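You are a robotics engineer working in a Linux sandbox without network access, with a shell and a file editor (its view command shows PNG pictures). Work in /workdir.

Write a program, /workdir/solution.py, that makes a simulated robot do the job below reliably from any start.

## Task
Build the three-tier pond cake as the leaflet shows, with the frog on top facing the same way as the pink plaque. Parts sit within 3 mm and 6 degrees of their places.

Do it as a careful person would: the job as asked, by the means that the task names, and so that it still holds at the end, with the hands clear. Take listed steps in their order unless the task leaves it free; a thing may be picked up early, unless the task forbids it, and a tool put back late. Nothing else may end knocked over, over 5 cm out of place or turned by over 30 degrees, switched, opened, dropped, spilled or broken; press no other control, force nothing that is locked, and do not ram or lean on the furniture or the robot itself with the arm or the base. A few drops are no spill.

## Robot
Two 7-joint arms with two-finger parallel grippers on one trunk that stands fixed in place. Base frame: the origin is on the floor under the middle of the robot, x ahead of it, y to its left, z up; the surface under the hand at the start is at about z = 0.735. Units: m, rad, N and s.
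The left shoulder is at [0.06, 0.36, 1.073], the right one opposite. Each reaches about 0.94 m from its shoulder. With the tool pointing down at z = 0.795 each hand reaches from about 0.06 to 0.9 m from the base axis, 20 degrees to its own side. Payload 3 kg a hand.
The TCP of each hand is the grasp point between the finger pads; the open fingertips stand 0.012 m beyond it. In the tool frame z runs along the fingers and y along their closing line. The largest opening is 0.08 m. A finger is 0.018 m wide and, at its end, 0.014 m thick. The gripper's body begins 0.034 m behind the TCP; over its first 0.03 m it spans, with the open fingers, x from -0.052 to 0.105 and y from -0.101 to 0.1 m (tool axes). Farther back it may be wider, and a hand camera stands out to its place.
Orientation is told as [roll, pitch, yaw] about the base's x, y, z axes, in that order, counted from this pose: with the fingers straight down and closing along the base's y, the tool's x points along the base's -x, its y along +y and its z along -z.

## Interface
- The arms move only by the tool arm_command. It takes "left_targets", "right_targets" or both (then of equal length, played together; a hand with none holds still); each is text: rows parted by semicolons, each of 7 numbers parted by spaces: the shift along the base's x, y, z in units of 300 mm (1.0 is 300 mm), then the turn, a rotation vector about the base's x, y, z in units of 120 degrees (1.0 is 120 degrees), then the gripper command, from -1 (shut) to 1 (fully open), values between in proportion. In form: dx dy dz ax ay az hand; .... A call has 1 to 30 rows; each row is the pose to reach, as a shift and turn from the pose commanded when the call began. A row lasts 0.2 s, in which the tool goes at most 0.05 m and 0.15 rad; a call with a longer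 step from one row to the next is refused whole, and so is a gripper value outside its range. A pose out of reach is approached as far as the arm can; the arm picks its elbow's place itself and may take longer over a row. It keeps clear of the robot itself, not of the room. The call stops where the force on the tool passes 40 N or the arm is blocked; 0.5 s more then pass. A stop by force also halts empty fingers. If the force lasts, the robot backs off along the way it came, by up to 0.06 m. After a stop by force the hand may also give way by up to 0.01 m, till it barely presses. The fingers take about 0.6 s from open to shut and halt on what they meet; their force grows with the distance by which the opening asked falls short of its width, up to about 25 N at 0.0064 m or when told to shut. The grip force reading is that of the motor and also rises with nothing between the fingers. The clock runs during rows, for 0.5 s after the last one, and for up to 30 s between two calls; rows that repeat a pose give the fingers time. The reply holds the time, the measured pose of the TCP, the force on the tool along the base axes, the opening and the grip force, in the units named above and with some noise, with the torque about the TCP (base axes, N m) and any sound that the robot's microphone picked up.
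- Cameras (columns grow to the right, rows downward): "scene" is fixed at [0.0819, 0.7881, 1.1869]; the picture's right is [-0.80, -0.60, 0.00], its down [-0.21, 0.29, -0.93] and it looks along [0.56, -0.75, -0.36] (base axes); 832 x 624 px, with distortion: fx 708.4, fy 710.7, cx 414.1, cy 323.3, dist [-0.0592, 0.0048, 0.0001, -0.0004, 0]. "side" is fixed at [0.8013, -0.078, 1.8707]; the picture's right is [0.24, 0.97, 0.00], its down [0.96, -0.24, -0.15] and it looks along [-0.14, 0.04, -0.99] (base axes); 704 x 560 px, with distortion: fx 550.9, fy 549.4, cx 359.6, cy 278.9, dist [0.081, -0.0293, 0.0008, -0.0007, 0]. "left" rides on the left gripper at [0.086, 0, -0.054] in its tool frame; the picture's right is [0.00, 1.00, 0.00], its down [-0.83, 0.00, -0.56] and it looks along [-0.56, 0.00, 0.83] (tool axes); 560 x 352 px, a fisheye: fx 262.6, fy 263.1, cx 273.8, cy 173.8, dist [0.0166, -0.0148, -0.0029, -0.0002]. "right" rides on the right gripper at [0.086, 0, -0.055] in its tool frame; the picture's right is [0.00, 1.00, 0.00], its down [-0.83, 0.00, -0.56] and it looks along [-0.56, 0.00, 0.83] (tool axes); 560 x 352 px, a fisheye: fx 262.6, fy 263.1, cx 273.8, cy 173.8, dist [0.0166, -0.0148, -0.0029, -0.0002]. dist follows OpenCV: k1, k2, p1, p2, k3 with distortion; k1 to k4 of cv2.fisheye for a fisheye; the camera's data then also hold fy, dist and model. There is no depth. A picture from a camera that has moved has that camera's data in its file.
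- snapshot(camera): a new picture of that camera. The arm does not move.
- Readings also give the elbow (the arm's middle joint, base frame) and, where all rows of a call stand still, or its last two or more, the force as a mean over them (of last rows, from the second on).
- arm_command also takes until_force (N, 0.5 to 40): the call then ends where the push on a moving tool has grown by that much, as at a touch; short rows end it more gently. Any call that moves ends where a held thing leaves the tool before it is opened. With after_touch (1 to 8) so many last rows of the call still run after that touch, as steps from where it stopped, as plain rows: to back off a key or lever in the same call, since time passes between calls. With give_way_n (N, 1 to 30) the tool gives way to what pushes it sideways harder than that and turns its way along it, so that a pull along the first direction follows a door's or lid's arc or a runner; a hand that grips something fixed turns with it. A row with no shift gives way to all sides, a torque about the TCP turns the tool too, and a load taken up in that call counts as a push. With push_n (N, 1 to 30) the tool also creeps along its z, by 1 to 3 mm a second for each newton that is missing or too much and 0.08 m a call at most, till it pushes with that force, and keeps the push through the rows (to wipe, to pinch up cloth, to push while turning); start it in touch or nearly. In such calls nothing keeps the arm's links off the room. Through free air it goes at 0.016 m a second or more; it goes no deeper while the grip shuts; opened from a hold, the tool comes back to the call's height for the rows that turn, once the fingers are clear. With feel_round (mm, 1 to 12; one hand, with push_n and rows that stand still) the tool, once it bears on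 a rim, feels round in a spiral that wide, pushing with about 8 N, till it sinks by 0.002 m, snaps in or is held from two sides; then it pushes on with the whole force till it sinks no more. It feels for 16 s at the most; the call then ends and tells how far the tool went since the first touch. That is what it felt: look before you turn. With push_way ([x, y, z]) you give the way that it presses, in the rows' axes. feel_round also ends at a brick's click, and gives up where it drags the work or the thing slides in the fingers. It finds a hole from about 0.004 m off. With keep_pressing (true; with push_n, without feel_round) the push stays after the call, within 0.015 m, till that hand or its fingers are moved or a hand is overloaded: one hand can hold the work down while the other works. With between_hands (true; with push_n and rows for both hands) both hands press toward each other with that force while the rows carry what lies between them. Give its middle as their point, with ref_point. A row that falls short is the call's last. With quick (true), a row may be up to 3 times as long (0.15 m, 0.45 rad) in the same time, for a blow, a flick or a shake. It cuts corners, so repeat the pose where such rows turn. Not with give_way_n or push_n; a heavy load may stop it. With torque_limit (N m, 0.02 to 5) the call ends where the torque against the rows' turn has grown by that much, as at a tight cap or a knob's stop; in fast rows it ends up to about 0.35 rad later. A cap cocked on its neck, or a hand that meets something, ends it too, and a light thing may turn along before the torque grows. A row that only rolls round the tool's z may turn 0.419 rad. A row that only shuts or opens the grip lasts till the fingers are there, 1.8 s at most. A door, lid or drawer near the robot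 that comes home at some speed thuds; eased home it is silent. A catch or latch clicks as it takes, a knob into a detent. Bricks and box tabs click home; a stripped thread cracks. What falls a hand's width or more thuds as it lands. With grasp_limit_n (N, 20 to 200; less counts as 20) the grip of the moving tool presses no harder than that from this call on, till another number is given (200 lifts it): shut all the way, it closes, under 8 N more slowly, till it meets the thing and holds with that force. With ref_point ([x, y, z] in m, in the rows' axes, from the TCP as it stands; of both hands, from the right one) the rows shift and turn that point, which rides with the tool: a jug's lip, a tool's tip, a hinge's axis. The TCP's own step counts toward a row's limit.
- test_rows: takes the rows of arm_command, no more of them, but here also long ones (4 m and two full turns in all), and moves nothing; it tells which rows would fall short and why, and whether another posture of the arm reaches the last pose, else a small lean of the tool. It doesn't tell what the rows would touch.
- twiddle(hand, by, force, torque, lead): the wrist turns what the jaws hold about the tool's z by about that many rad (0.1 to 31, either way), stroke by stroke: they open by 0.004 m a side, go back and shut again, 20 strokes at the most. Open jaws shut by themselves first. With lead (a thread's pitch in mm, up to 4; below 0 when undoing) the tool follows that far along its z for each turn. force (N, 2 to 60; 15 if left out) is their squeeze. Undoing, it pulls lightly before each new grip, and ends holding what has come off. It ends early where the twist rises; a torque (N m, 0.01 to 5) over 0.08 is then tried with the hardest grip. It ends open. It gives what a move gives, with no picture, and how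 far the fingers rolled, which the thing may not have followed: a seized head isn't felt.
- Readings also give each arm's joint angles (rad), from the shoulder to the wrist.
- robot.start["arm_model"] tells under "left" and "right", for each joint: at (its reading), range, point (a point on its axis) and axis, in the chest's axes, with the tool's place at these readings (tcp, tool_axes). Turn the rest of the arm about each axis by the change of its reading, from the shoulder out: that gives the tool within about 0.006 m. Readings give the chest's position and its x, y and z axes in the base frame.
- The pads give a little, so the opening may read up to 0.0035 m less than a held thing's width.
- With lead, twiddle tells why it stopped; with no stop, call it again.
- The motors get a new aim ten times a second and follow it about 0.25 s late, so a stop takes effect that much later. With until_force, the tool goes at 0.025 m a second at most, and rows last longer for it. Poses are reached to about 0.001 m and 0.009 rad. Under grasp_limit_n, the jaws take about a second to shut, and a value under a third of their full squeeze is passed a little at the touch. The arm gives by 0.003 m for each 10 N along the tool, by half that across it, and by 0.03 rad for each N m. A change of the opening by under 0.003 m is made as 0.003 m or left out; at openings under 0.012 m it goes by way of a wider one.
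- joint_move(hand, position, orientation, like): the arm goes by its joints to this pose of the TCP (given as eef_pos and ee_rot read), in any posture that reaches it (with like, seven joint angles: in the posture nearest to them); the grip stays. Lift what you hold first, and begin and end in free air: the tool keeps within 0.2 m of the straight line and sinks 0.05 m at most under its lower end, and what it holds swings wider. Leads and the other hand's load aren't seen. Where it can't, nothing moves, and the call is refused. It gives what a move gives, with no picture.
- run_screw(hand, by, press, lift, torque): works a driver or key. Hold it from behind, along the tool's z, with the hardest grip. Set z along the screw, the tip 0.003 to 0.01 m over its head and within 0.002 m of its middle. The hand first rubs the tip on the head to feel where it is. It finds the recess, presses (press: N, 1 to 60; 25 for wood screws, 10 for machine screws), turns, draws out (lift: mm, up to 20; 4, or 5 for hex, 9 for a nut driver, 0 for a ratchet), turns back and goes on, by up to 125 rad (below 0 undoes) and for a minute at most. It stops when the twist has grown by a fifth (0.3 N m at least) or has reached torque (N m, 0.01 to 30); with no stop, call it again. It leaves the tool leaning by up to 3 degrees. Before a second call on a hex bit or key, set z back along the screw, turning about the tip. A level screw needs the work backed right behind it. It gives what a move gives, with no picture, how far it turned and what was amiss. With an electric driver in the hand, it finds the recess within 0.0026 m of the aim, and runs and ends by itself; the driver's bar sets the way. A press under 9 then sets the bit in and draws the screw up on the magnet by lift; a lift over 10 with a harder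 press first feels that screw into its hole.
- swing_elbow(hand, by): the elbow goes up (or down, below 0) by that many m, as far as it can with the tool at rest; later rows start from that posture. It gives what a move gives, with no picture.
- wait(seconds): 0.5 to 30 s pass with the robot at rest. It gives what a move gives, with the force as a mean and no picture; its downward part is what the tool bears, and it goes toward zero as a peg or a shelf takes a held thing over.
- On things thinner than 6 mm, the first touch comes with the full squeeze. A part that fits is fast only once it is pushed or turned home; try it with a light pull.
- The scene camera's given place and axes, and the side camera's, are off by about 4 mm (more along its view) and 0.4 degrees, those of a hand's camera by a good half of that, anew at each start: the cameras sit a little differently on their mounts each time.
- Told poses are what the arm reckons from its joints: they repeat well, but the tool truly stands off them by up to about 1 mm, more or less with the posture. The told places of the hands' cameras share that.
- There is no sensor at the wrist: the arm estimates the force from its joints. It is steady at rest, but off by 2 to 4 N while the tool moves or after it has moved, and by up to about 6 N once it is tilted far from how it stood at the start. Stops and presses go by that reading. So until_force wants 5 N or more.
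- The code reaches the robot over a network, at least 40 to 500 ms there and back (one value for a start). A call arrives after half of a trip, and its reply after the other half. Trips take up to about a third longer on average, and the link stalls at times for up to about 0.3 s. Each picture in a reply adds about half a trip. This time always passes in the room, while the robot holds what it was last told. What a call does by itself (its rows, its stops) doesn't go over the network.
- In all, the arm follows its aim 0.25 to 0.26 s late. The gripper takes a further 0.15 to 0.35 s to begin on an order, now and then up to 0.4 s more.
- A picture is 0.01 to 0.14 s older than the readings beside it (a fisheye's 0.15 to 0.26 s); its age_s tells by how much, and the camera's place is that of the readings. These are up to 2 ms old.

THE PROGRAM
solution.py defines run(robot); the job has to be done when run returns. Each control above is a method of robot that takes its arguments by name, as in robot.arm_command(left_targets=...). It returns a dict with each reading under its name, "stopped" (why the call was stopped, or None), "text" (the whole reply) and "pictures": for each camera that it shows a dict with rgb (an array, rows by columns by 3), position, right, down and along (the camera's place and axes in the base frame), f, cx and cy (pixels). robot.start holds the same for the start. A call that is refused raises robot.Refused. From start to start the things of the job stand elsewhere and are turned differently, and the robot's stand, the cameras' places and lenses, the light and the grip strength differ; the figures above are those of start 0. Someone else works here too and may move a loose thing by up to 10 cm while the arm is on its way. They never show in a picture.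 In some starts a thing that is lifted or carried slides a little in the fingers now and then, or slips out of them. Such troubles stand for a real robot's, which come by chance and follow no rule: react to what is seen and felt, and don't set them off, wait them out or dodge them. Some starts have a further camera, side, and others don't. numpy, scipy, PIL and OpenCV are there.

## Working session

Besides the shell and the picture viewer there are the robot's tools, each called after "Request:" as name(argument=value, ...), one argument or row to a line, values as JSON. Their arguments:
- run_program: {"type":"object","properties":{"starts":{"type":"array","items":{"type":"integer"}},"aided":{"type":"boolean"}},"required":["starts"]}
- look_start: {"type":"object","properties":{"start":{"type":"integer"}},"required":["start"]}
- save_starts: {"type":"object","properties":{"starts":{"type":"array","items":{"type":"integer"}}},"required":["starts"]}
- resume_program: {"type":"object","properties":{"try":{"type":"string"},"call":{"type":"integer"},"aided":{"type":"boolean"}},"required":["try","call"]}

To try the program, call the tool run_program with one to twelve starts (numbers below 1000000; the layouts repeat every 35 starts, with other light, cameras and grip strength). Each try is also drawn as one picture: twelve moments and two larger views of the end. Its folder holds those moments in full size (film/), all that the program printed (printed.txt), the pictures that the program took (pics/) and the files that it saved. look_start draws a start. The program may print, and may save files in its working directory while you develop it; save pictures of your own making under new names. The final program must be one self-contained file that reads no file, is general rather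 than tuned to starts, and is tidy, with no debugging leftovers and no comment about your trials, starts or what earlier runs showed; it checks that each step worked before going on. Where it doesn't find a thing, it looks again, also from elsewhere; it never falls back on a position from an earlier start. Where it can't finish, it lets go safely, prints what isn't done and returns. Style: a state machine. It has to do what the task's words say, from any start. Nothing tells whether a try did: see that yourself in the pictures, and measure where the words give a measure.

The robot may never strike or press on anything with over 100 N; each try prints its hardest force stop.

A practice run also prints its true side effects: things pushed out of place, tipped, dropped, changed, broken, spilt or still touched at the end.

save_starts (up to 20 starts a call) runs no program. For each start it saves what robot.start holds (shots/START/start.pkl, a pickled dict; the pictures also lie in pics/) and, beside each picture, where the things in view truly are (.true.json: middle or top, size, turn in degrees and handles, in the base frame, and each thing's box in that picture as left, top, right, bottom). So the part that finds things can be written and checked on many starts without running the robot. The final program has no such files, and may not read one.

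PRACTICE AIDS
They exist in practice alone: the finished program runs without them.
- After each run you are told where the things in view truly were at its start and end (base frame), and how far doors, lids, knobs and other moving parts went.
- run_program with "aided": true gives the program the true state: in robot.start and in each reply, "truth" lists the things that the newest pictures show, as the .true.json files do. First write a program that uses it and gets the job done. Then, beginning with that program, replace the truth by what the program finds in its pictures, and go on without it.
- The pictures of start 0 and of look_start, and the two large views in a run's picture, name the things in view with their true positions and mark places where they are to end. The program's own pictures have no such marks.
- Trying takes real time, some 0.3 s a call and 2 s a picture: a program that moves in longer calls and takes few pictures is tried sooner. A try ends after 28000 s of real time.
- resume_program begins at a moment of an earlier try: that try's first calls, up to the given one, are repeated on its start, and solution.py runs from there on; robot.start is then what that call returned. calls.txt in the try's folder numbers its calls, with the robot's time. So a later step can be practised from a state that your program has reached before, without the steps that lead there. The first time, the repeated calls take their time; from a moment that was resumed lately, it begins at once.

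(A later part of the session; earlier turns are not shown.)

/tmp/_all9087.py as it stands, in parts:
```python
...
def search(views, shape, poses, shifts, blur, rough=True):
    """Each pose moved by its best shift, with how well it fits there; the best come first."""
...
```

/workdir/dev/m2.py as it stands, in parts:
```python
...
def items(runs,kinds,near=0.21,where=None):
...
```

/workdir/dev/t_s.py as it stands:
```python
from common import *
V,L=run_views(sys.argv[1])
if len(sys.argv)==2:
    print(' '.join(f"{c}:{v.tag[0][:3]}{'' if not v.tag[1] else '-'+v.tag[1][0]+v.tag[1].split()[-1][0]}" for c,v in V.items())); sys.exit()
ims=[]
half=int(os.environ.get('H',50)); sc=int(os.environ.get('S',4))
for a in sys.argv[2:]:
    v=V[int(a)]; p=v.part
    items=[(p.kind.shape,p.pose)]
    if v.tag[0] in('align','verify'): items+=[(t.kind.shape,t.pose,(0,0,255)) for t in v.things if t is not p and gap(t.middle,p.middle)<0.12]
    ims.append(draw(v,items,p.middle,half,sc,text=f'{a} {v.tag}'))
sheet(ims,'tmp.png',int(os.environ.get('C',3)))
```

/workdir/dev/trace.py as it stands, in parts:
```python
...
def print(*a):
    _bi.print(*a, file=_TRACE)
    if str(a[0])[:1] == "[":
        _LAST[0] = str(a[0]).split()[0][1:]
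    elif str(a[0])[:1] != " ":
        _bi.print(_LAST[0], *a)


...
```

```bash
cd /workdir; cat src/d_fit.py src/g_world.py
```

```text
# ---------------------------------------------------------------- fitting shapes to pictures

def slide(direction, spread):
    """A freedom of a fit: a shift of about this spread."""
    freedom = np.zeros((4, 4))
    freedom[:3, 3] = np.multiply(direction, spread)
    return freedom


def pivot(axis, point, spread):
    """A freedom of a fit: a turn of about this spread."""
    freedom = np.zeros((4, 4))
    freedom[:3, :3] = np.cross(np.eye(3), np.multiply(axis, spread))
    freedom[:3, 3] = -freedom[:3, :3] @ point
    return freedom


def slides(spreads, axes=np.eye(3)):
    return [slide(axis, spread) for axis, spread in zip(axes.T, spreads)]


def pivots(spreads, point, axes=np.eye(3)):
    return [pivot(axis, point, spread) for axis, spread in zip(axes.T, spreads)]


def motion(freedoms, amounts):
    return expm(np.tensordot(amounts, freedoms, 1))


class Trace:
    """The lines of a shape at a pose as they lie in one view. From close by, all margins in pixels are wider."""

    def __init__(self, view, shape, pose, cover=(), rough=False):
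        eye = (view.eye - pose[:3, 3]) @ pose[:3, :3]
        outline = shape.rough_outline(eye) if rough else shape.outline(eye)
        self.view, self.points = view, apply(pose, outline.points)
        self.pixels = view.project(self.points)
        self.zoom = np.clip(round(0.33 / np.linalg.norm(eye - shape.ball[0])) / 2, 1, 3)
        tangents = (view.project(self.points + 0.1 * outline.tangents @ pose[:3, :3].T) - self.pixels) * 10
        self.normals = unit(tangents[:, ::-1] * (1, -1))
        self.whole = np.linalg.norm(tangents, axis=1) * outline.weights
        self.lengths = self.whole * (view.sample(view.valid, self.pixels) > 0.9)
        for other in cover:
            self.lengths = self.lengths * ~other.hides(view.eye, self.points)
        self.doubled = np.c_[self.normals[:, 0] ** 2 - self.normals[:, 1] ** 2, 2 * self.normals.prod(1)]

    def moves(self, shifts):
        """The pixels by which each point moves with each of these shifts of the shape."""
        rates = (self.view.project(self.points + np.eye(3)[:, None] * MM) - self.pixels) / MM
        return (shifts.astype(np.float32) @ rates.reshape(3, -1).astype(np.float32)).reshape(len(shifts), -1, 2)

    def agreement(self, blur, shifts=np.zeros((1, 3))):
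        """The length of line that the picture bears out, for each of these shifts."""
        found = self.view.sample(self.view.grain(blur * self.zoom), self.pixels.astype(np.float32) + self.moves(shifts))
        return found.reshape(len(shifts), -1) @ (self.doubled * self.lengths[:, None]).ravel().astype(np.float32)

    def misses(self, reach):
        """How far across each line the picture's nearest edge lies, and how much that counts."""
        reach = reach * self.zoom
        steps = np.arange(-2.5 * reach - 0.5, 2.5 * reach + 1, 0.5)
        across = self.pixels[:, None] + steps[:, None] * self.normals[:, None]
        strength = np.sqrt(np.maximum(dot(self.view.sample(self.view.tensor, across)[..., :2], self.doubled[:, None]), 0))
        before, here, after = strength[:, :-2], strength[:, 1:-1], strength[:, 2:]
        miss = steps[1:-1] + 0.25 * (before - after) / np.minimum(before + after - 2 * here, -1e-9)
        trust = ((here >= before) & (here > after)) * here ** 2 / (here ** 2 + 1) * np.exp(-0.5 * (miss / reach) ** 2)
        best = np.arange(len(trust)), trust.argmax(1)
        return np.clip(miss[best], steps[0], steps[-1]), trust[best] * self.lengths / (3 * self.zoom ** 2)

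    def rates(self, freedoms):
        """How many pixels each line moves across itself with each freedom."""
        moved = self.view.project(self.points + 0.01 * apply(np.array(freedoms), self.points))
        return dot(moved - self.pixels, self.normals).T * 100


def solve(rows, amounts):
    """The next amounts of a fit's freedoms, from (rates, misses, weights) of its traces."""
    rates, misses, weights = (np.concatenate(column) for column in zip(*rows))
    normal = rates.T @ (rates * weights[:, None]) + np.eye(len(amounts))
    return amounts + np.linalg.solve(normal, rates.T @ (weights * misses) - amounts)


def refine(views, shape, pose, freedoms, cover=(), reaches=(2.5, 2, 1.5, 1.2, 1)):
    """The pose near the given one at which the shape's lines lie best on the pictures' edges."""
    amounts = np.zeros(len(freedoms))
    for reach in reaches:
        traces = [Trace(view, shape, motion(freedoms, amounts) @ pose, cover) for view in views]
        amounts = solve([(t.rates(freedoms), *t.misses(reach)) for t in traces], amounts)
    return motion(freedoms, amounts) @ pose


Match = namedtuple("Match", "pose quality shown")


def judge(views, shape, pose, cover=(), blur=SHARP):
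    """The share of the shape's lines that the pictures bear out, in their worst direction, and the share in sight."""
    traces = [Trace(view, shape, pose, cover) for view in views]
    borne = np.concatenate([dot(t.view.sample(t.view.grain(blur * t.zoom), t.pixels), t.doubled) for t in traces])
    directions = heading(np.arange(8) * np.pi / 8)[:, :2]
    weights = np.concatenate([t.lengths[:, None] * (t.normals @ directions.T) ** 2 for t in traces])
    return Match(pose, (borne @ weights / (weights.sum(0) + 1)).min(),
                 max(t.lengths.sum() / (t.whole.sum() + 1e-6) for t in traces))


def search(views, shape, poses, shifts, blur, rough=True):
    """Each pose moved by its best shift, with how well it fits there; the best come first."""
    found = []
    for pose in poses:
        traces = [Trace(view, shape, pose, rough=rough) for view in views]
        total = sum(t.agreement(blur, shifts) for t in traces) / (sum(t.lengths.sum() for t in traces) + 1e-6)
        found.append((total.max(), shifted(pose, shifts[total.argmax()])))
    return sorted(found, key=lambda item: -item[0])


def square(half, step, axes=np.eye(3)[:2]):
    ticks = np.arange(-round(half / step), round(half / step) + 1) * step
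    return grid(ticks, ticks).reshape(-1, 2) @ axes


def calibrate(views, shape, pose):
    """Finds how a hand's camera sits on its mount, with the pose of a shape that it has seen from several sides."""
    loose = slides([0.005] * 2) + [pivot(UP, pose[:3, 3], 2 * DEG)]
    play = slides([0.002, 0.002, 0.003]) + pivots([0.3 * DEG] * 3, np.zeros(3))
    amounts, nearby, told = np.zeros(9), square(0.01, 0.001), [view.pose for view in views]
    for reach in (None, None, 3, 2, 1.5, 1.2, 1, 0):
        found, mount, rows = motion(loose, amounts[:3]) @ pose, motion(play, amounts[3:]), []
        for view, camera in zip(views, told):
            view.pose = camera @ mount
            trace = Trace(view, shape, found)
            rates = trace.rates(loose + [-view.pose @ freedom @ np.linalg.inv(view.pose) for freedom in play])
            if reach:
                rows.append((rates, *trace.misses(reach)))
            else:
                best = trace.agreement(1.2, nearby).argmax()
                rows.append((rates, dot(trace.moves(nearby[[best]])[0], trace.normals), trace.lengths / 30))
        amounts = solve(rows, amounts)
    return found, mount


# ---------------------------------------------------------------- what stands where

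CELL = 2 * MM
MAP_CORNER, MAP_SIZE = np.array([0.1, -0.8]), (560, 800)

# The table's top and the furniture round it, as seen from the racks, which are screwed to the table.
TABLE_X, TABLE_Y = (-0.235, 0.335), (-0.28, 0.77)
WALL_HEIGHT, SHELF_HEIGHT, TROLLEY_HEIGHT = 3.0, 0.29, 0.1
SEATED_SHIFT, SEATED_TURN = 2.8 * MM, 4 * DEG


class Terrain:
    """How high things stand over each spot."""

    def __init__(self, heights, things=()):
        self.spread = {0: heights.copy()}
        for thing in things:
            points = apply(thing.pose, thing.kind.shape.skin)
            np.maximum.at(self.spread[0], self._cells(points), points[:, 2].astype(np.float32))

    @staticmethod
    def _cells(points):
        return tuple(np.clip(((points[..., k] - MAP_CORNER[k]) / CELL).astype(int), 0, MAP_SIZE[k] - 1) for k in (0, 1))

    def with_things(self, things):
        return Terrain(self.spread[0], things)

    def top(self, points, radius=CELL):
        """The greatest height within the radius of each point."""
        steps = int(np.ceil(radius / CELL))
        if steps not in self.spread:
            squares = int(np.ceil(steps * 0.41))
            wider = cv2.dilate(self.spread[0], None, iterations=squares)
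            self.spread[steps] = cv2.dilate(wider, cv2.getStructuringElement(cv2.MORPH_CROSS, (3, 3)),
                                            iterations=steps - squares)
        return self.spread[steps][self._cells(points)]

    def under(self, points, radius, height):
        """For each set of points, whether all within the radius lies at least this far under them."""
        return (points[..., 2] - self.top(points, radius) > height).all(-1)

    @cached_property
    def low(self):
        """The terrain without the wall."""
        return Terrain(np.where(self.spread[0] < WALL_HEIGHT, self.spread[0], np.float32(TABLE_Z)))


def map_points(stride=1):
    x, y = ((np.arange(0, size, stride) + 0.5) * CELL + corner for size, corner in zip(MAP_SIZE, MAP_CORNER))
    return grid(x, y, [TABLE_Z])[:, :, 0]


def peaks(heat, points, apart, least):
    """The points at the heat's peaks, the highest first."""
    heat = heat.copy()
    while heat.max() > least:
        point = points.reshape(-1, 3)[heat.argmax()]
        heat[np.linalg.norm(points[..., :2] - point[:2], axis=-1) < apart] = 0
        yield point


def resting_freedoms(thing, spread=3 * MM):
    """How a thing at rest may differ from its pose."""
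    if thing.propped:
        return slides([spread] * 3) + pivots([4 * DEG] * 3, thing.middle)
    turns = [pivot(axis, thing.middle, 8 * DEG) for axis in (UP, thing.pose[:3, 2])[:1 + thing.lying]]
    return slides([spread, spread, 0.02 * MM]) + turns


def spins(kind, step):
    """Turns of a part about its axis, to either side, that cover all its looks."""
    count = max(round(kind.repeat / step), 1)
    return (np.arange(count) - count // 2) * kind.repeat / count


def resting_poses(kind, point, leans=None):
    """For each lean of a part (if none are given: on a level surface), its poses with its middle over this point."""
    middle = np.mean(kind.body)
    rims = [(0, 0)] + [(kind.width / 2, end) for end in kind.body] + [(kind.footprint, kind.pin)] * (not kind.topples)
    for lean in leans or ((0, 90, 180) if kind.topples else (0,)):
        height = max(radius * np.sin(lean * DEG) + (middle - z) * np.cos(lean * DEG) for radius, z in rims)
        yaws = np.arange(0, 360, 15) if lean % 180 else [0]
        turns = spins(kind, (15 if len(yaws) == 1 else 45 if kind.keyed else 90) * DEG)
        axes = [euler("ZYZ", yaw * DEG, lean * DEG, spin) for yaw in yaws for spin in turns]
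        yield [frame(point + UP * height - a[:, 2] * middle, a) for a in axes]


def propped_poses(views, kind, point):
    """The likeliest poses near this point for a part that leans on something."""
    leans = [lean for lean in range(15, 180 if kind.topples else 120, 15) if lean != 90]
    poses, reach = [pose for way in resting_poses(kind, point, leans) for pose in way], 0.012 + 0.8 * kind.footprint
    for _, pose in search(views, kind.shape, poses, square(reach, reach / 14), 3.0)[:10]:
        for step, blur in ((5, 2.0), (2, 1.2)):
            middle, ticks = Thing(kind, pose).middle, np.arange(-3, 4) * step * reach / 150
            tipped = [frame(middle, turn(tip)) @ frame(-middle) @ pose for tip in square(2 * step * DEG, step * DEG, pose[:3, :2].T)]
            pose = search(views, kind.shape, tipped, grid(ticks, ticks, ticks).reshape(-1, 3), blur)[0][1]
        yield pose


def at_rest(part):
    """The part as it comes to rest on the table when it is let go just over it."""
    poses = [pose for way in resting_poses(part.kind, np.r_[part.middle[:2], TABLE_Z]) for pose in way]
    return Thing(part.kind, max(poses, key=lambda pose: (pose[:3, :3] * part.pose[:3, :3]).sum(0) @ (1, 1, 50)))


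def alike(part, other, shift, angle):
    """Whether two poses of a part agree as far as gripping and seating it goes."""
    columns = [0, 2] if part.kind.keyed else [2]
    return (np.linalg.norm(part.middle - other.middle) < shift
            and (part.pose[:3, columns] * other.pose[:3, columns]).sum(0).min() > np.cos(angle))


def best_spin(views, kind, pose, shifts):
    """The pose turned about its own axis, and shifted, to where it fits best."""
    for turns in [spins(kind, 5 * DEG), np.arange(-4, 5) * DEG] if kind.keyed else [spins(kind, 9 * DEG)]:
        pose = search(views, kind.shape, [pose @ standing(0, 0, 0, spin) for spin in turns], shifts, 1.0, not kind.keyed)[0][1]
    return pose


def in_sight(view, points, cover):
    seen = view.shows(points)
    for thing in cover:
        seen &= ~thing.hides(view.eye, points)
    return seen


def colour_share(view, part, cover):
    """How much of what the view shows of a part has its colour; where it is dazzlingly bright, that can't be told."""
    points = apply(part.pose, part.kind.shape.hull)
    pixels = view.project(points[in_sight(view, points, cover)])
    found = view.sample(view.colour(part.kind.colour), pixels)
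    return found.sum() / (np.maximum(found, view.sample(view.rgb, pixels).max(1) < 250).sum() + 1e-6)


def find_fixture(views, kind, around, yaws, reach):
    """A large thing whose foot is within this reach of a point; None where the views don't show it."""
    poses = [standing(*(around + shift)[:2], TABLE_Z, yaw) for shift in square(reach, 0.05) for yaw in yaws]
    matches = []
    for _, pose in search(views, kind.shape, poses, square(0.025, 0.004), 2.0, rough=False)[:3]:
        pose = refine(views, kind.shape, pose, resting_freedoms(Thing(kind, pose), 0.005), reaches=(5, 4, 3, 2, 1.5, 1))
        matches.append(judge(views, kind.shape, pose, blur=2.0))
    best = max(matches, key=lambda match: match.quality)
    return Thing(kind, best.pose) if best.quality > kind.least / 2 else None


def find_cake(views):
    """The large cake, as far as views from afar tell how it stands."""
    points = map_points(4) + UP * 0.07
    teal = sum(view.sample(view.colour(CAKE.colour), view.project(points)) for view in views)
    teal = ndimage.uniform_filter(teal, 19)
    return find_fixture(views, CAKE, points.reshape(-1, 3)[teal.argmax()], np.arange(0, 360, 15) * DEG, 0)


def turn_cake(views, pose):
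    """The cake's pose by the pattern of its holes, which tells where its front with the plaque is."""
    def fits(yaw):
        return [search([view], CAKE.shape, [standing(*pose[:3, 3], yaw)], square(0.014, 0.002), 1.5, rough=False)[0]
                for view in views]

    best = max((fits(yaw) for yaw in np.arange(0, 360, 4) * DEG), key=lambda found: sum(score for score, _ in found))
    return np.median([found for _, found in best], 0)


def find_in_hand(view, part, firm, cover):
< truncated lines 305-313 >
...2, rough=False)[0][1]
        if kind.keyed:
            turned = [pose @ standing(0, 0, 0, spin) for spin in np.arange(-10, 11) * DEG]
            pose = search([view], kind.shape, turned, square(0, 1), 1.0, rough=False)[0][1]
        match = judge([view], kind.shape, refine([view], kind.shape, pose, freedoms, cover), cover)
        best = match if not best or match.quality > 1.15 * best.quality + 0.05 else best
    return best


class World:
    """What the pictures have shown so far."""

    def __init__(self, cake, racks, leaflet):
        self.cake, self.racks, self.leaflet = cake, racks, leaflet
        self.parts = []
        self.seats = [Seat(step, kind, carrier, standing(x * MM, y * MM, foot * MM))
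                      for step, kind, carrier, places, foot in STEPS for x, y in places]
        self._furnish()

    def _furnish(self):
        x, y = self.on_table(map_points())
        self.furniture = Terrain(np.float32(TABLE_Z + np.select(
            [y < TABLE_Y[0], x > TABLE_X[1], y > TABLE_Y[1] + 0.03], [WALL_HEIGHT, SHELF_HEIGHT, TROLLEY_HEIGHT])))

    def refit_fixtures(self, views):
        for thing in (self.racks, self.leaflet):
            thing.pose = refine(views, thing.kind.shape, thing.pose, resting_freedoms(thing), [self.cake], (4, 3, 2, 1.5, 1))
        self._furnish()

    def on_table(self, points):
        return np.moveaxis(apply(np.linalg.inv(self.racks.pose), points)[..., :2], -1, 0)

    def over_table(self, points, margin):
        x, y = self.on_table(points)
        return (x > TABLE_X[0] + margin) & (x < TABLE_X[1] - margin) & (y > TABLE_Y[0] + margin) & (y < TABLE_Y[1] - margin)

    def raster(self, rows, columns):
        """Points on the floor all over the table in front of the leaflet, in a winding order."""
        x, y = ((np.arange(count) + 0.5) / count * (last - first) + first
                for count, (first, last) in ((rows, (TABLE_X[0], TABLE_X[1] - 0.05)), (columns, TABLE_Y)))
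        points = apply(self.racks.pose, grid(y, x, [0])[:, :, 0][..., [1, 0, 2]])
        points[1::2] = points[1::2, ::-1]
        points[..., 2] = self.floor().top(points)
        return points.reshape(-1, 3)[self.terrain().top(points).ravel() < points[..., 2].ravel() + 0.07]

    def things(self, but=()):
        return [thing for thing in [self.cake, self.racks, self.leaflet] + self.parts if thing not in but]

    def terrain(self, but=()):
        return self.furniture.with_things(self.things(but))

    def terrain_unseen(self, but=()):
        """The terrain if the missing parts may stand anywhere."""
        tallest = max((kind.shape.hull[:, 2].max() + 6 * MM for kind in PARTS if self.missing(kind)), default=0)
        floor = self.floor() if self.parts else self.furniture
        return Terrain(np.maximum(self.terrain(but).spread[0], floor.spread[0] + np.float32(tallest)))

    def tiers(self):
        """The things with a level top on which a part may have come to lie, from the bottom up."""
        waiting = [part for part in self.loose(MIDDLE_TIER) if part.upright]
        return [self.cake] + waiting + [part for part in self.seated() if part.kind in TOPS]

    def floor(self):
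        """The surfaces on which a loose part may rest."""
        return self.furniture.with_things([self.racks] + self.tiers())

    def seated(self):
        return [seat.part for seat in self.seats if seat.part]

    def loose(self, kind):
        return [part for part in self.parts if part.kind is kind and part not in self.seated()]

    def missing(self, kind):
        return sum(seat.kind is kind for seat in self.seats) - sum(part.kind is kind for part in self.parts)

    def seat_pose(self, seat):
        return (self.racks if seat.carrier is RACKS else self.cake).pose @ seat.place

    def rim(self, seat):
        """The height at which a part's foot meets its seat."""
        return self.seat_pose(seat)[2, 3] + seat.kind.pin

    def in_seat(self, seat, pose):
        """The right pose in a seat that is nearest to the given one."""
        right = self.seat_pose(seat)
        spin = yaw_of(np.linalg.inv(right) @ pose)
        return right @ standing(0, 0, 0, round(spin / seat.kind.repeat) * seat.kind.repeat if seat.kind.keyed else spin)

    def carrier(self, seat):
        return next((thing for thing in [self.cake, self.racks] + self.seated() if thing.kind is seat.carrier), None)

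    def open_seats(self):
        """The seats of the first step that isn't done, once all parts that sit right have been counted in."""
        for seat in self.seats:
            for part in self.loose(seat.kind) if self.carrier(seat) else ():
                right = Thing(seat.kind, self.in_seat(seat, part.pose))
                if not seat.part and alike(part, right, SEATED_SHIFT, SEATED_TURN):
                    seat.part, part.pose = part, right.pose
        empty = [seat for seat in self.seats if not seat.part]
        return [seat for seat in empty if seat.step == empty[0].step]

    def forget(self, part):
        self.parts.remove(part)
        for seat in self.seats:
            if seat.part is part:
                seat.part = None

    def shows(self, view, thing):
        """Whether the view would show enough of the thing to tell if it is there."""
        return judge([view], thing.kind.shape, thing.pose, self.things(but=[thing])).shown > 0.3

    def lacks(self, view, thing):
        """Whether the view should clearly show the thing at its known place, and doesn't."""
        kind, cover = thing.kind, self.things(but=[thing])
        if np.linalg.norm(view.eye - thing.middle) > kind.sight or judge([view], kind.shape, thing.pose, cover).shown < 0.4:
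            return False
        pose = search([view], kind.shape, [thing.pose], square(3 * MM, 1 * MM), 1.2, rough=False)[0][1]
        return judge([view], kind.shape, pose, cover, blur=1.2).quality < 0.4 * kind.least

    def confirm(self, view, part, reach):
        """Where the view shows a part that should be within this reach of its known pose."""
        kind, cover = part.kind, self.things(but=[part])
        turned = [part.pose @ standing(0, 0, 0, spin) for spin in spins(kind, 15 * DEG)]
        pose = search([view], kind.shape, turned, square(reach, 1 * MM), 1.2)[0][1]
        pose = best_spin([view], kind, pose, square(1.5 * MM, 0.75 * MM))
        return judge([view], kind.shape, refine([view], kind.shape, pose, resting_freedoms(Thing(kind, pose)), cover), cover)

    def find_again(self, view, part):
        """Where the view shows a part that may have rolled or toppled since it was last seen."""
        same = self.confirm(view, part, 6 * MM)
        other = self.identify([view], part.kind, np.r_[part.middle[:2], self.floor().top(part.middle)], but=[part])
        return other if other.quality > same.quality * 1.15 else same

    def move_carrier(self, carrier, pose):
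        """Moves the racks, or the cake with all that sits on it, so that this carrier has the pose."""
        change = pose @ np.linalg.inv(carrier.pose)
        for thing in [carrier] if carrier is self.racks else [self.cake] + self.seated():
            thing.pose = at_height(change @ thing.pose, thing.pose[2, 3])

    def refit(self, view, carrier, strictness=0.5):
        """Moves a seat's carrier to where the view clearly shows it and the upper tiers under it; False if it isn't there."""
        stack = [part for part in self.seated() if part.kind in TOPS and part.pose[2, 3] <= carrier.pose[2, 3]] or [carrier]
        shape = Shape([solid._replace(map=np.linalg.inv(carrier.pose) @ thing.pose @ solid.map)
                       for thing in stack for solid in thing.kind.shape.solids])
        cover = self.things(but=stack)
        if judge([view], shape, carrier.pose, cover).shown < 0.15:
            return True
        freedoms = slides([1 * MM, 1 * MM, 0.2 * MM]) + [pivot(UP, carrier.middle, 0.3 * DEG)]
        starts = carrier.pose, search([view], shape, [carrier.pose], square(5 * MM, 1 * MM), 1.2, rough=False)[0][1]
        near, far = (judge([view], shape, refine([view], shape, pose, freedoms, cover), cover) for pose in starts)
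        match = far if far.quality > near.quality + 0.1 else near
        if match.quality > 1.15 * carrier.kind.least:
            self.move_carrier(carrier, match.pose)
        return match.quality > strictness * carrier.kind.least

    def find_cake_again(self, views):
        """Moves the cake to where the views show it, with all that sits on it; False if it isn't near its old place."""
        old, shifts = self.cake.pose, square(4 * MM, 1 * MM)
        poses = [shifted(old, shift) for shift in square(0.1, 0.05)]
        middle = search(views, CAKE.shape, poses, square(0.025, 0.003), 2.0, rough=False)[0][1][:3, 3]

        def fit(yaw):
            self.move_carrier(self.cake, standing(*middle, yaw))
            total = sum(Trace(view, thing.kind.shape, thing.pose, rough=thing is not self.cake).agreement(1.2, shifts)
                        for view in views for thing in [self.cake] + self.seated())
            return total.max(), shifted(self.cake.pose, shifts[total.argmax()])

        self.move_carrier(self.cake, max(map(fit, yaw_of(old) + np.arange(-44, 45) * DEG), key=lambda item: item[0])[1])
        if all(self.refit(view, self.cake) for view in views):
            return True
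        self.move_carrier(self.cake, old)
        return False

    def _unexplained(self, view):
        """A mask of the pixels that show no known thing, but for the bare tops of the racks and the tiers."""
        mask = view.valid.copy()
        for tier in self.tiers():
            radius, height = TOPS[tier.kind]
            view.fill(mask, apply(tier.pose, tier.kind.shape.hull), 0)
            view.fill(mask, apply(tier.pose, (circle(36)[0] * radius + UP * height) * MM), 1)
        for thing in [self.racks] + self.tiers():
            for pixel in Trace(view, thing.kind.shape, thing.pose).pixels:
                cv2.circle(mask, np.round(pixel).astype(int), 4, 0, -1)
        for thing in self.things(but=[self.racks] + self.tiers()):
            view.fill(mask, apply(thing.pose, thing.kind.shape.hull), 0)
        return mask * view.valid

    def spots(self, views, kind):
        """The places on the floor where the views show something new of a part's colour, the likeliest first."""
        points = map_points(2)
        points[..., 2] = self.floor().top(points)
        usable = self.over_table(points, 0.005) & (points[..., 2] < TABLE_Z + 0.24)
        lifted = points[usable] + UP * (0.025 if kind.topples and kind is not BULRUSH else 0.8 * kind.grip)
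        total, weights = 0, 0.1
        for view in views:
            free, pixels = self._unexplained(view), view.project(lifted)
            cue = view.colour(kind.colour) * (3 * view.busy if kind.colour == "white" else 1)
            weight = view.sample(free, pixels) * (0.25 / np.linalg.norm(lifted - view.eye, axis=-1)) ** 4
            total, weights = total + weight * view.sample(cue, pixels), weights + weight
        heat = np.zeros(usable.shape)
        heat[usable] = total / weights
        heat = ndimage.gaussian_filter(heat, max(kind.width, 0.02) / (8 * CELL)) * usable
        return list(itertools.islice(peaks(heat, points, max(0.025, 0.6 * kind.width), 0.06), 25))

    def clear_views(self, views, spot, distance, height=0.03):
        """The views that show the room up to this height over a spot from within this distance, the nearest first."""
        room = spot + grid([-0.012, 0, 0.012], [-0.012, 0, 0.012], [0.015, height]).reshape(-1, 3)
        near = sorted(views, key=lambda view: np.linalg.norm(view.eye - spot))
        return [view for view in near if np.linalg.norm(view.eye - spot - UP * 0.02) < distance
                and in_sight(view, room, [self.cake, self.leaflet] + self.parts).mean() > 0.8]

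    def taken(self, spot):
        return any(gap(part.middle, spot) < part.kind.width / 2 + 0.004 and abs(part.middle[2] - spot[2]) < 0.06
                   for part in self.parts if part not in self.tiers())

    def free_holes(self, kind):
        return [hole for hole in self.rack_seats(kind) if not self.taken(self.seat_pose(hole)[:3, 3])]

    def rack_seats(self, kind):
        """The racks' holes that take this kind of part."""
        places = PILLAR_RACK_HOLES if kind is PILLAR else RACK_HOLES if kind.body[0] >= kind.pin and kind.topples else ()
        return [Seat(0, kind, RACKS, standing(x * MM, y * MM, RACK_HEIGHT * MM - kind.pin)) for x, y in places]

    def identify(self, views, kind, spot, but=(), propped=False):
        """The best match for a part of this kind near a spot: in a hole, on a level surface or, if asked for, propped."""
        floor, cover, shape = self.floor(), self.things(but), kind.shape
        seats = self.rack_seats(kind) + [seat for seat in self.seats if seat.kind is kind and not seat.part]
        in_holes = [pose for pose in map(self.seat_pose, seats) if gap(pose[:3, 3], spot) < 0.04]
        poses, reach = list(in_holes), 0.012 + kind.width / 4 + 0.02 * (not kind.topples)
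        shifts = square(reach, max(np.linalg.norm(views[0].eye - spot) / 120, reach / 16))
        for z in {TABLE_Z, round(float(spot[2]), 3)}:
            for way in resting_poses(kind, np.r_[spot[:2], z]):
                poses += [pose for _, pose in search(views, shape, way, shifts, 1.2)[:2 + len(way) // 20]]
            poses += propped_poses(views, kind, np.r_[spot[:2], z]) if propped else ()
        best = Match(None, 0, 0)
        for index, pose in enumerate(poses):
            pose = best_spin(views, kind, pose, square(2 * MM, 1 * MM))
            part = Thing(kind, refine(views, shape, pose, resting_freedoms(Thing(kind, pose)), cover))
            match = judge(views, shape, part.pose, cover)
            in_hole = index < len(in_holes) and gap(part.pose[:3, 3], in_holes[index][:3, 3]) < 4 * MM
            likely = 1.1 if in_hole else np.interp(part.pose[2, 2], (-1, 0, 1), (0.75, 0.92, 1)) - 0.1 * part.propped
            match = match._replace(quality=match.quality * likely)
            if (match.shown > 0.4 and match.quality > best.quality and (in_hole or rests_on(floor, part))
                    and colour_share(views[0], part, cover) > 0.4
                    and not any(overlap(part, other) for other in self.parts if other not in but)):
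                best = match
        return best


def rests_on(floor, part):
    """Whether the part neither floats over the floor nor is sunk in it."""
    points = apply(part.pose, part.kind.shape.hull)
    over = points[:, 2] - floor.top(points)
    return over.min() < 5 * MM and np.mean(over < -4 * MM) < 0.15


def overlap(part, other):
    """Whether the part's middle lies in the other's body."""
    x, y, z = apply(np.linalg.inv(other.pose), part.middle[None])[0]
    low, high = other.kind.body
    return np.hypot(x, y) < other.kind.width / 2 + part.kind.width / 4 and low - 6 * MM < z < high + 3 * MM
```

```bash
cd /workdir; export OPENBLAS_NUM_THREADS=1; grep -n "def find_in_hand" -A22 src/g_world.py; H=70 S=3 python dev/t_s.py 022_start38 246 250 255 260 293 296
```

```text
166:def find_in_hand(view, part, firm, cover):
167-    """Where a held part is: as it was taken (sure in the firm direction), else slid, else slid and swung in the jaws."""
168-    kind, tcp, axes = part.kind, view.tool[:3, 3], view.tool[:3, :3]
169-    stiff = pivots([0.3 * DEG, 0.6 * DEG, 0.3 * DEG], tcp, axes) + [pivot(part.pose[:3, 2], part.middle, 4 * DEG)]
170-    snug = slides([0.7 * MM, 0.7 * MM, 0.1 * MM], np.c_[np.cross(axes[:, 1], firm), axes[:, 1], firm]) + stiff
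171-    slid = slides([3 * MM, 0.7 * MM, 3 * MM], axes) + stiff
172-    best = None
173-    for leans, reach, freedoms in (([0], 0, snug), ([0], 0.018, slid), (range(-24, 25, 4), 0.012, slid + [pivot(axes[:, 1], tcp, 4 * DEG)])):
174-        poses = [motion([pivot(axes[:, 1], tcp, DEG)], [lean]) @ part.pose for lean in leans]
175-        pose = search([view], kind.shape, poses, square(reach, 1 * MM, axes.T[::2]), 1.2, rough=False)[0][1]
176-        if kind.keyed:
177-            turned = [pose @ standing(0, 0, 0, spin) for spin in np.arange(-10, 11) * DEG]
178-            pose = search([view], kind.shape, turned, square(0, 1), 1.0, rough=False)[0][1]
179-        match = judge([view], kind.shape, refine([view], kind.shape, pose, freedoms, cover), cover)
180-        best = match if not best or match.quality > 1.15 * best.quality + 0.05 else best
181-    return best
182-
183-
184-class World:
185-    """What the pictures have shown so far."""
186-
187-    def __init__(self, cake, racks, leaflet):
188-        self.cake, self.racks, self.leaflet = cake, racks, leafletTraceback (most recent call last):
  File "/workdir/dev/t_s.py", line 8, in <module>
    v=V[int(a)]; p=v.part
      ~^^^^^^^^
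KeyError: 296
```

View /workdir/pics/tmp.png

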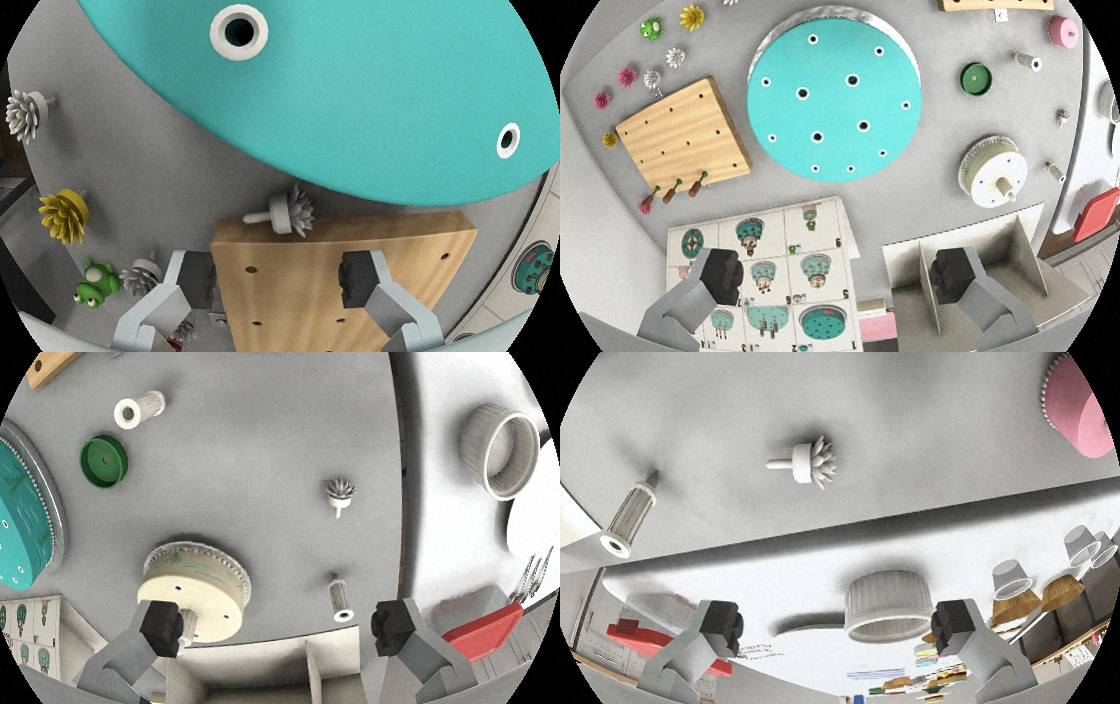

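```bash
cd /workdir; export OPENBLAS_NUM_THREADS=1; python dev/t_s.py 022_start38 | tr ' ' '\n' | awk -F: '$1>240 && $1<305' | tr '\n' ' '; H=90 S=2 python dev/t_s.py 022_start38 246 250 255 260 293 297
```

```text
242:ver-bb 246:app-bb 250:gra-bb 255:ali-bb 260:ali-bb 290:rel-bb 293:ali-bb 297:ali-bb 302:ver-bb 
```

View /workdir/pics/tmp.png

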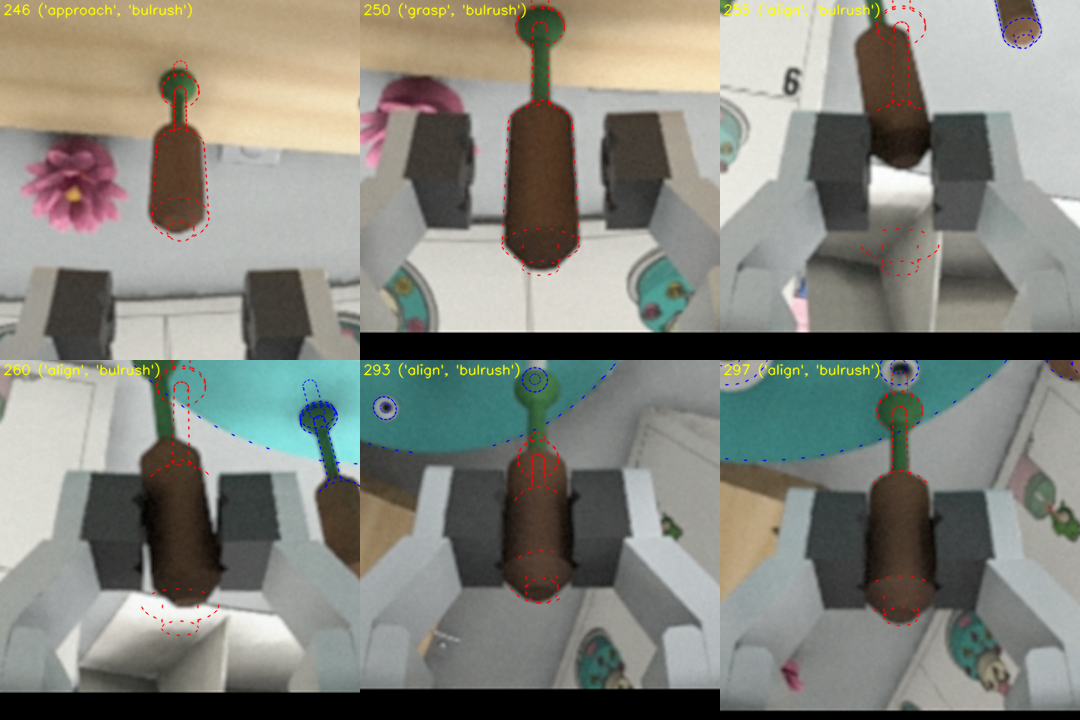

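```bash
cd /workdir; export OPENBLAS_NUM_THREADS=1; cat src/e_parts.py | sed -n 1,200p; cat > dev/t_fih.py <<'E'
import glob,re,collections,sys
import numpy as np
Q=collections.defaultdict(list)
for f in sorted(glob.glob('/workdir/runs/0[12]*/trace.txt')+glob.glob('/workdir/runs/0[12]*/*/trace.txt')):
    run=f.split('/')[3]
    if run[:3]<sys.argv[1]: continue
    kind=None
    for l in open(f):
        m=re.match(r'\[(\d+) .*\] (\w+) ?(.*)',l)
        if m:
            call=m[1]
            if m[2]=='approach': kind=re.match(r'(.*?) (left|right)',m[3])[1]
        m=re.search(r'find_in_hand q ([-\d.]+) shown ([\d.]+) (.*)',l)
        if m: Q[kind].append((float(m[1]),run,call,m[2],m[3]))
for k,v in Q.items():
    v.sort(); q=np.array([x[0] for x in v])
    print(k,len(v),np.percentile(q,[1,5,25,50]).round(2))
    for x in v[:5]: print('    ',x)
E
python dev/t_fih.py 018
```

```text
# ---------------------------------------------------------------- the parts (in millimetres, z from the foot, x to the front)

def sleeves(places, height, outer, inner, weights=(1, 0.5)):
    return [mark for at in places for mark in (disc(outer, height, at, weights[0]), disc(inner, height - 1, at, weights[1]))]


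def egg_pair(x, y, z, half):
    return [solid("egg", (x, side * y, z), half) for side in (1, -1)]


def lily_shape(scale):
    petals = [solid("egg", (*(radius * scale * heading(angle))[:2], 25.3 + height * scale),
                    (8.8 * scale, 3.4 * scale, 1.1), euler("ZY", angle, -rise * DEG))
              for count, first, radius, height, rise in ((10, 0, 10.9, 3.5, 31), (8, 0, 8.1, 6, 54), (6, 17, 4.4, 7.4, 72))
              for angle in (first + np.arange(count) * 360 / count) * DEG]
    base = 12.7 * scale
    return Shape([drum(2.2, 0, 16), drum(base - 2.2, 16, 18, weight=0), disc(base - 2.2, 16, weight=0.5),
                  drum(base, 17.8, 25.2, weight=0.7), solid("egg", (0, 0, 31.7), np.array([3.2, 3.2, 2.3]) * scale)] + petals)


def outer_holes(*angles):
    return 88 * heading(np.array(angles) * DEG)[:, :2]


PILLAR_HOLES = ring_of(4, 42.5, 45 * DEG)
TIER_HOLES = ring_of(4, 42)
RACK_HOLES = grid([-64, 0, 64], [-96, -32, 32, 96]).reshape(-1, 2)
PILLAR_RACK_HOLES = grid([-105], [480, 536, 592, 648]).reshape(-1, 2)
RACK_HEIGHT = 21
LEAFLET_LEAN = euler("Y", 30 * DEG)


@dataclass(eq=False)
class Kind:
    """A kind of thing. The lengths are in metres."""
    name: str
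    shape: Shape
    least: float             # the quality of a fit from which it counts as seen
    colour: str = ""
    width: float = 0.0       # of its body, where it is gripped
    body: tuple = (0, 0)     # from where to where along its axis it is that wide
    grip: float = 0.0        # the TCP's place on its axis
    pin: float = 0.0         # how far it sinks into its seat
    repeat: float = 0.0      # the turn about its axis after which it looks the same; 0 where it is round
    keyed: bool = False      # whether its turn matters at its seat
    topples: bool = True
    sight: float = 0.36      # the distance up to which a picture tells how it lies
    fringe: float = 0.0      # how far soft tips stand out from its body

    @property
    def footprint(self):
        """The radius that it takes up on the table, however it rests."""
        return self.shape.ball[1] if self.topples else np.hypot(*self.shape.hull[:, :2].T).max()


CAKE = Kind("large cake", Shape(
    [drum(126, 0, 8, weight=0.3), drum(108.9, 8, 69.6, weight=0.3), drum(104, 8, 70.5, weight=0)]
    + sleeves(PILLAR_HOLES, 71.7, 8.1, 4.8)
    + sleeves(outer_holes(0, 50, -50, 100, -100, 148, -148, 180), 71.7, 5.6, 2.4)), 0.55, "teal", sight=0.45)
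RACKS = Kind("racks", Shape(
    [block((-86, 86), (-118, 118), (0, 20)), block((-123, -87), (459, 669), (0, 20))]
    + [block((x - 11, x + 11), (y - 11, y + 11), (0, 2), 0.2) for x, y in ((-97, 0), (97, 0), (-134, 564), (-76, 564))]
    + [disc(3.1, 20.1, at) for at in RACK_HOLES] + [disc(5.2, 20.1, at) for at in PILLAR_RACK_HOLES]), 0.5)
LEAFLET = Kind("leaflet", Shape(
    [solid("block", LEAFLET_LEAN @ (0, 0, 149) + (0, 0, 2.8), (0.3, 210, 149), LEAFLET_LEAN)]), 0.8)

PILLAR = Kind("pillar", Shape(
    [drum(4.7, 0, 15), drum(10.5, 15, 17.2, weight=0.6), drum(9.2, 17.2, 56.8, weight=0.6), drum(10.3, 56.8, 59.8),
     disc(5.8, 59.9)]),
    0.5, "white", 0.020, (0.016, 0.06), 0.045, 0.016)
BULRUSH = Kind("bulrush", Shape(
    [drum(2.2, 0, 16, weight=0.5), drum(5.8, 16, 16.9), drum(1.7, 16.9, 47), drum(6.3, 47, 73.4),
     drum(2.9, 42.8, 77.5, weight=0.5)]),
    0.5, "brown", 0.013, (0.043, 0.077), 0.062, 0.015)
PINK_LILY = Kind("pink lily", lily_shape(1), 0.38, "pink", 0.027, (0.016, 0.039), 0.035, 0.016, 180 * DEG,
                 sight=0.21, fringe=0.0055)
YELLOW_LILY = replace(PINK_LILY, name="yellow lily", colour="yellow")
WHITE_LILY = Kind("white lily", lily_shape(0.8), 0.27, "white", 0.022, (0.016, 0.037), 0.035, 0.016, 180 * DEG,
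                  sight=0.19, fringe=0.0043)
MIDDLE_TIER = Kind("middle tier", Shape(
    [drum(65.6, 10.5, 13.4, weight=0), disc(65.8, 13.6, weight=0.5), drum(58, 13.4, 20, weight=0),
     drum(58.6, 20, 54.4, weight=0.5), drum(11, 55.8, 89), drum(3.8, 89, 103.6)]
    + [drum(4.2, 0, 10.5, at, 0) for at in PILLAR_HOLES] + sleeves(TIER_HOLES, 56, 5.2, 2.6, (0.2, 2))),
    0.4, "white", 0.022, (0.055, 0.089), 0.080, 0.010, 90 * DEG, keyed=True, topples=False)
SMALL_TIER = Kind("small tier", Shape(
    [drum(28.2, 0, 2.5, weight=0.15), drum(26.4, 1, 33.5), drum(26.9, 32.6, 34.2, weight=0), disc(25.4, 34.2),
     drum(3.8, 35.2, 49), disc(2.6, 50.2, weight=0.5)]),
    0.42, "pink", 0.055, (0, 0.036), 0.025, 0.015)
LILY_PAD = Kind("lily pad", Shape(
    [drum(24, 0, 2.3, weight=0), disc(25.4, 0, weight=0.5), disc(26.1, 14.6, weight=0.7), disc(24, 14.7, weight=0.7),
     disc(23.7, 2.5, weight=0.5), disc(4.4, 3.1), disc(4.4, 0)]
    + [solid("block", 24.8 * heading(angle) + UP * 8.4, (0.4, 5, 5.9), euler("Z", angle), 0) for angle in np.arange(16) * 22.5 * DEG]),
    0.55, "green", 0.053, (0, 0.015), 0.015, 0.015)
FROG = Kind("frog", Shape(
    [solid("egg", (-0.3, 0, 10.8), (13.2, 14.1, 12.4)), solid("egg", (3.5, 0, 26.4), (11.6, 13.2, 7.6)),
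     solid("egg", (11.3, 0, 11), (1.4, 8.4, 8.3))]
    + egg_pair(-1.6, 13.5, 7, (9.3, 4.4, 6.9)) + egg_pair(13.4, 11.1, 1.9, (4.4, 3.3, 2.8))
    + egg_pair(4.3, 7.4, 34.8, [4.7] * 3) + egg_pair(6.2, 7.4, 35.2, [3.9] * 3) + egg_pair(8.8, 7.4, 35.1, [1.8] * 3)),
    0.38, "green", 0.031, (0, 0.039), 0.030, 0.012, 360 * DEG, keyed=True)
PARTS = (MIDDLE_TIER, SMALL_TIER, LILY_PAD, FROG, BULRUSH, PINK_LILY, YELLOW_LILY, PILLAR, WHITE_LILY)

# The level tops on which a part may come to lie: their radius and height.
TOPS = {CAKE: (104, 70), MIDDLE_TIER: (55, 54.5), SMALL_TIER: (24, 35.5), LILY_PAD: (23, 2.5)}

# The leaflet: the step, the part, what it is set on, its places on the cake and the height of its foot.
STEPS = (
    (2, PILLAR, CAKE, PILLAR_HOLES, 56),
    (3, BULRUSH, CAKE, outer_holes(148, 180, -148), 57),
    (4, PINK_LILY, CAKE, outer_holes(0, 100, -100), 56),
    (4, YELLOW_LILY, CAKE, outer_holes(50, -50), 56),
    (5, MIDDLE_TIER, CAKE, [(0, 0)], 106.5),
    (6, WHITE_LILY, MIDDLE_TIER, TIER_HOLES, 146.5),
    (7, SMALL_TIER, MIDDLE_TIER, [(0, 0)], 196.5),
    (8, LILY_PAD, SMALL_TIER, [(0, 0)], 232.5),
    (9, FROG, LILY_PAD, [(0, 0)], 235.5),
)


@dataclass(eq=False)
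class Thing:
    kind: Kind
    pose: np.ndarray
    set_downs: int = 0       # how often it has been put back on the table

    @property
    def middle(self):
        """The middle of its body."""
        return self.pose[:3, 3] + self.pose[:3, 2] * np.mean(self.kind.body)

    @property
    def upright(self):
        return self.pose[2, 2] > 0.98

    @property
    def lying(self):
        """Whether its axis is so far off the vertical that the jaws must close square to it."""
        return abs(self.pose[2, 2]) <= 0.98

    @property
    def propped(self):
        """Whether it leans on something."""
        return 0.06 < abs(self.pose[2, 2]) < 0.998

    @property
    def upside_down(self):
        return self.pose[2, 2] < -0.7

    def hides(self, eye, points):
        """Which of the points lie behind it, seen from the eye."""
        local = apply(np.linalg.inv(self.pose), np.vstack([eye, points]))
        eye, points = local[0], local[1:]
        middle, radius = self.kind.shape.ball
        hidden = np.linalg.norm(np.cross(unit(points - eye), middle - eye), axis=1) < radius
        if hidden.any():
            hidden[hidden] = self.kind.shape.hides(eye, points[hidden])
        return hidden


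@dataclass(eq=False)
class Seat:
    """A place on the cake, and the part that has been seen to sit there."""
    step: int
    kind: Kind
    carrier: Kind
    place: np.ndarray
    part: Thing = None
None 1492 [0.4  0.51 0.64 0.75]
     (0.2, '022_start38', '253', '0.76', 'd [-13.5, -5.5, -9.0] foot [1.2, 0.7, -6.9] lean 15.4 spin 2')
     (0.27, '020_start31', '451', '0.72', 'd [-0.1, 0.0, -0.0] foot [-0.0, 0.1, -0.0] lean 0.3 spin 0')
     (0.32, '020_start31', '451', '0.71', 'd [-0.0, 0.4, -0.0] foot [0.4, 0.3, 0.0] lean 0.8 spin -3')
     (0.33, '019_start16', '389', '0.64', 'd [-0.1, 0.1, -0.1] foot [0.0, 0.1, -0.1] lean 0.3 spin -0')
     (0.34, '022_start38', '253', '0.80', 'd [12.9, 5.7, -8.4] foot [36.4, 13.9, -2.9] lean 24.6 spin -2')
```

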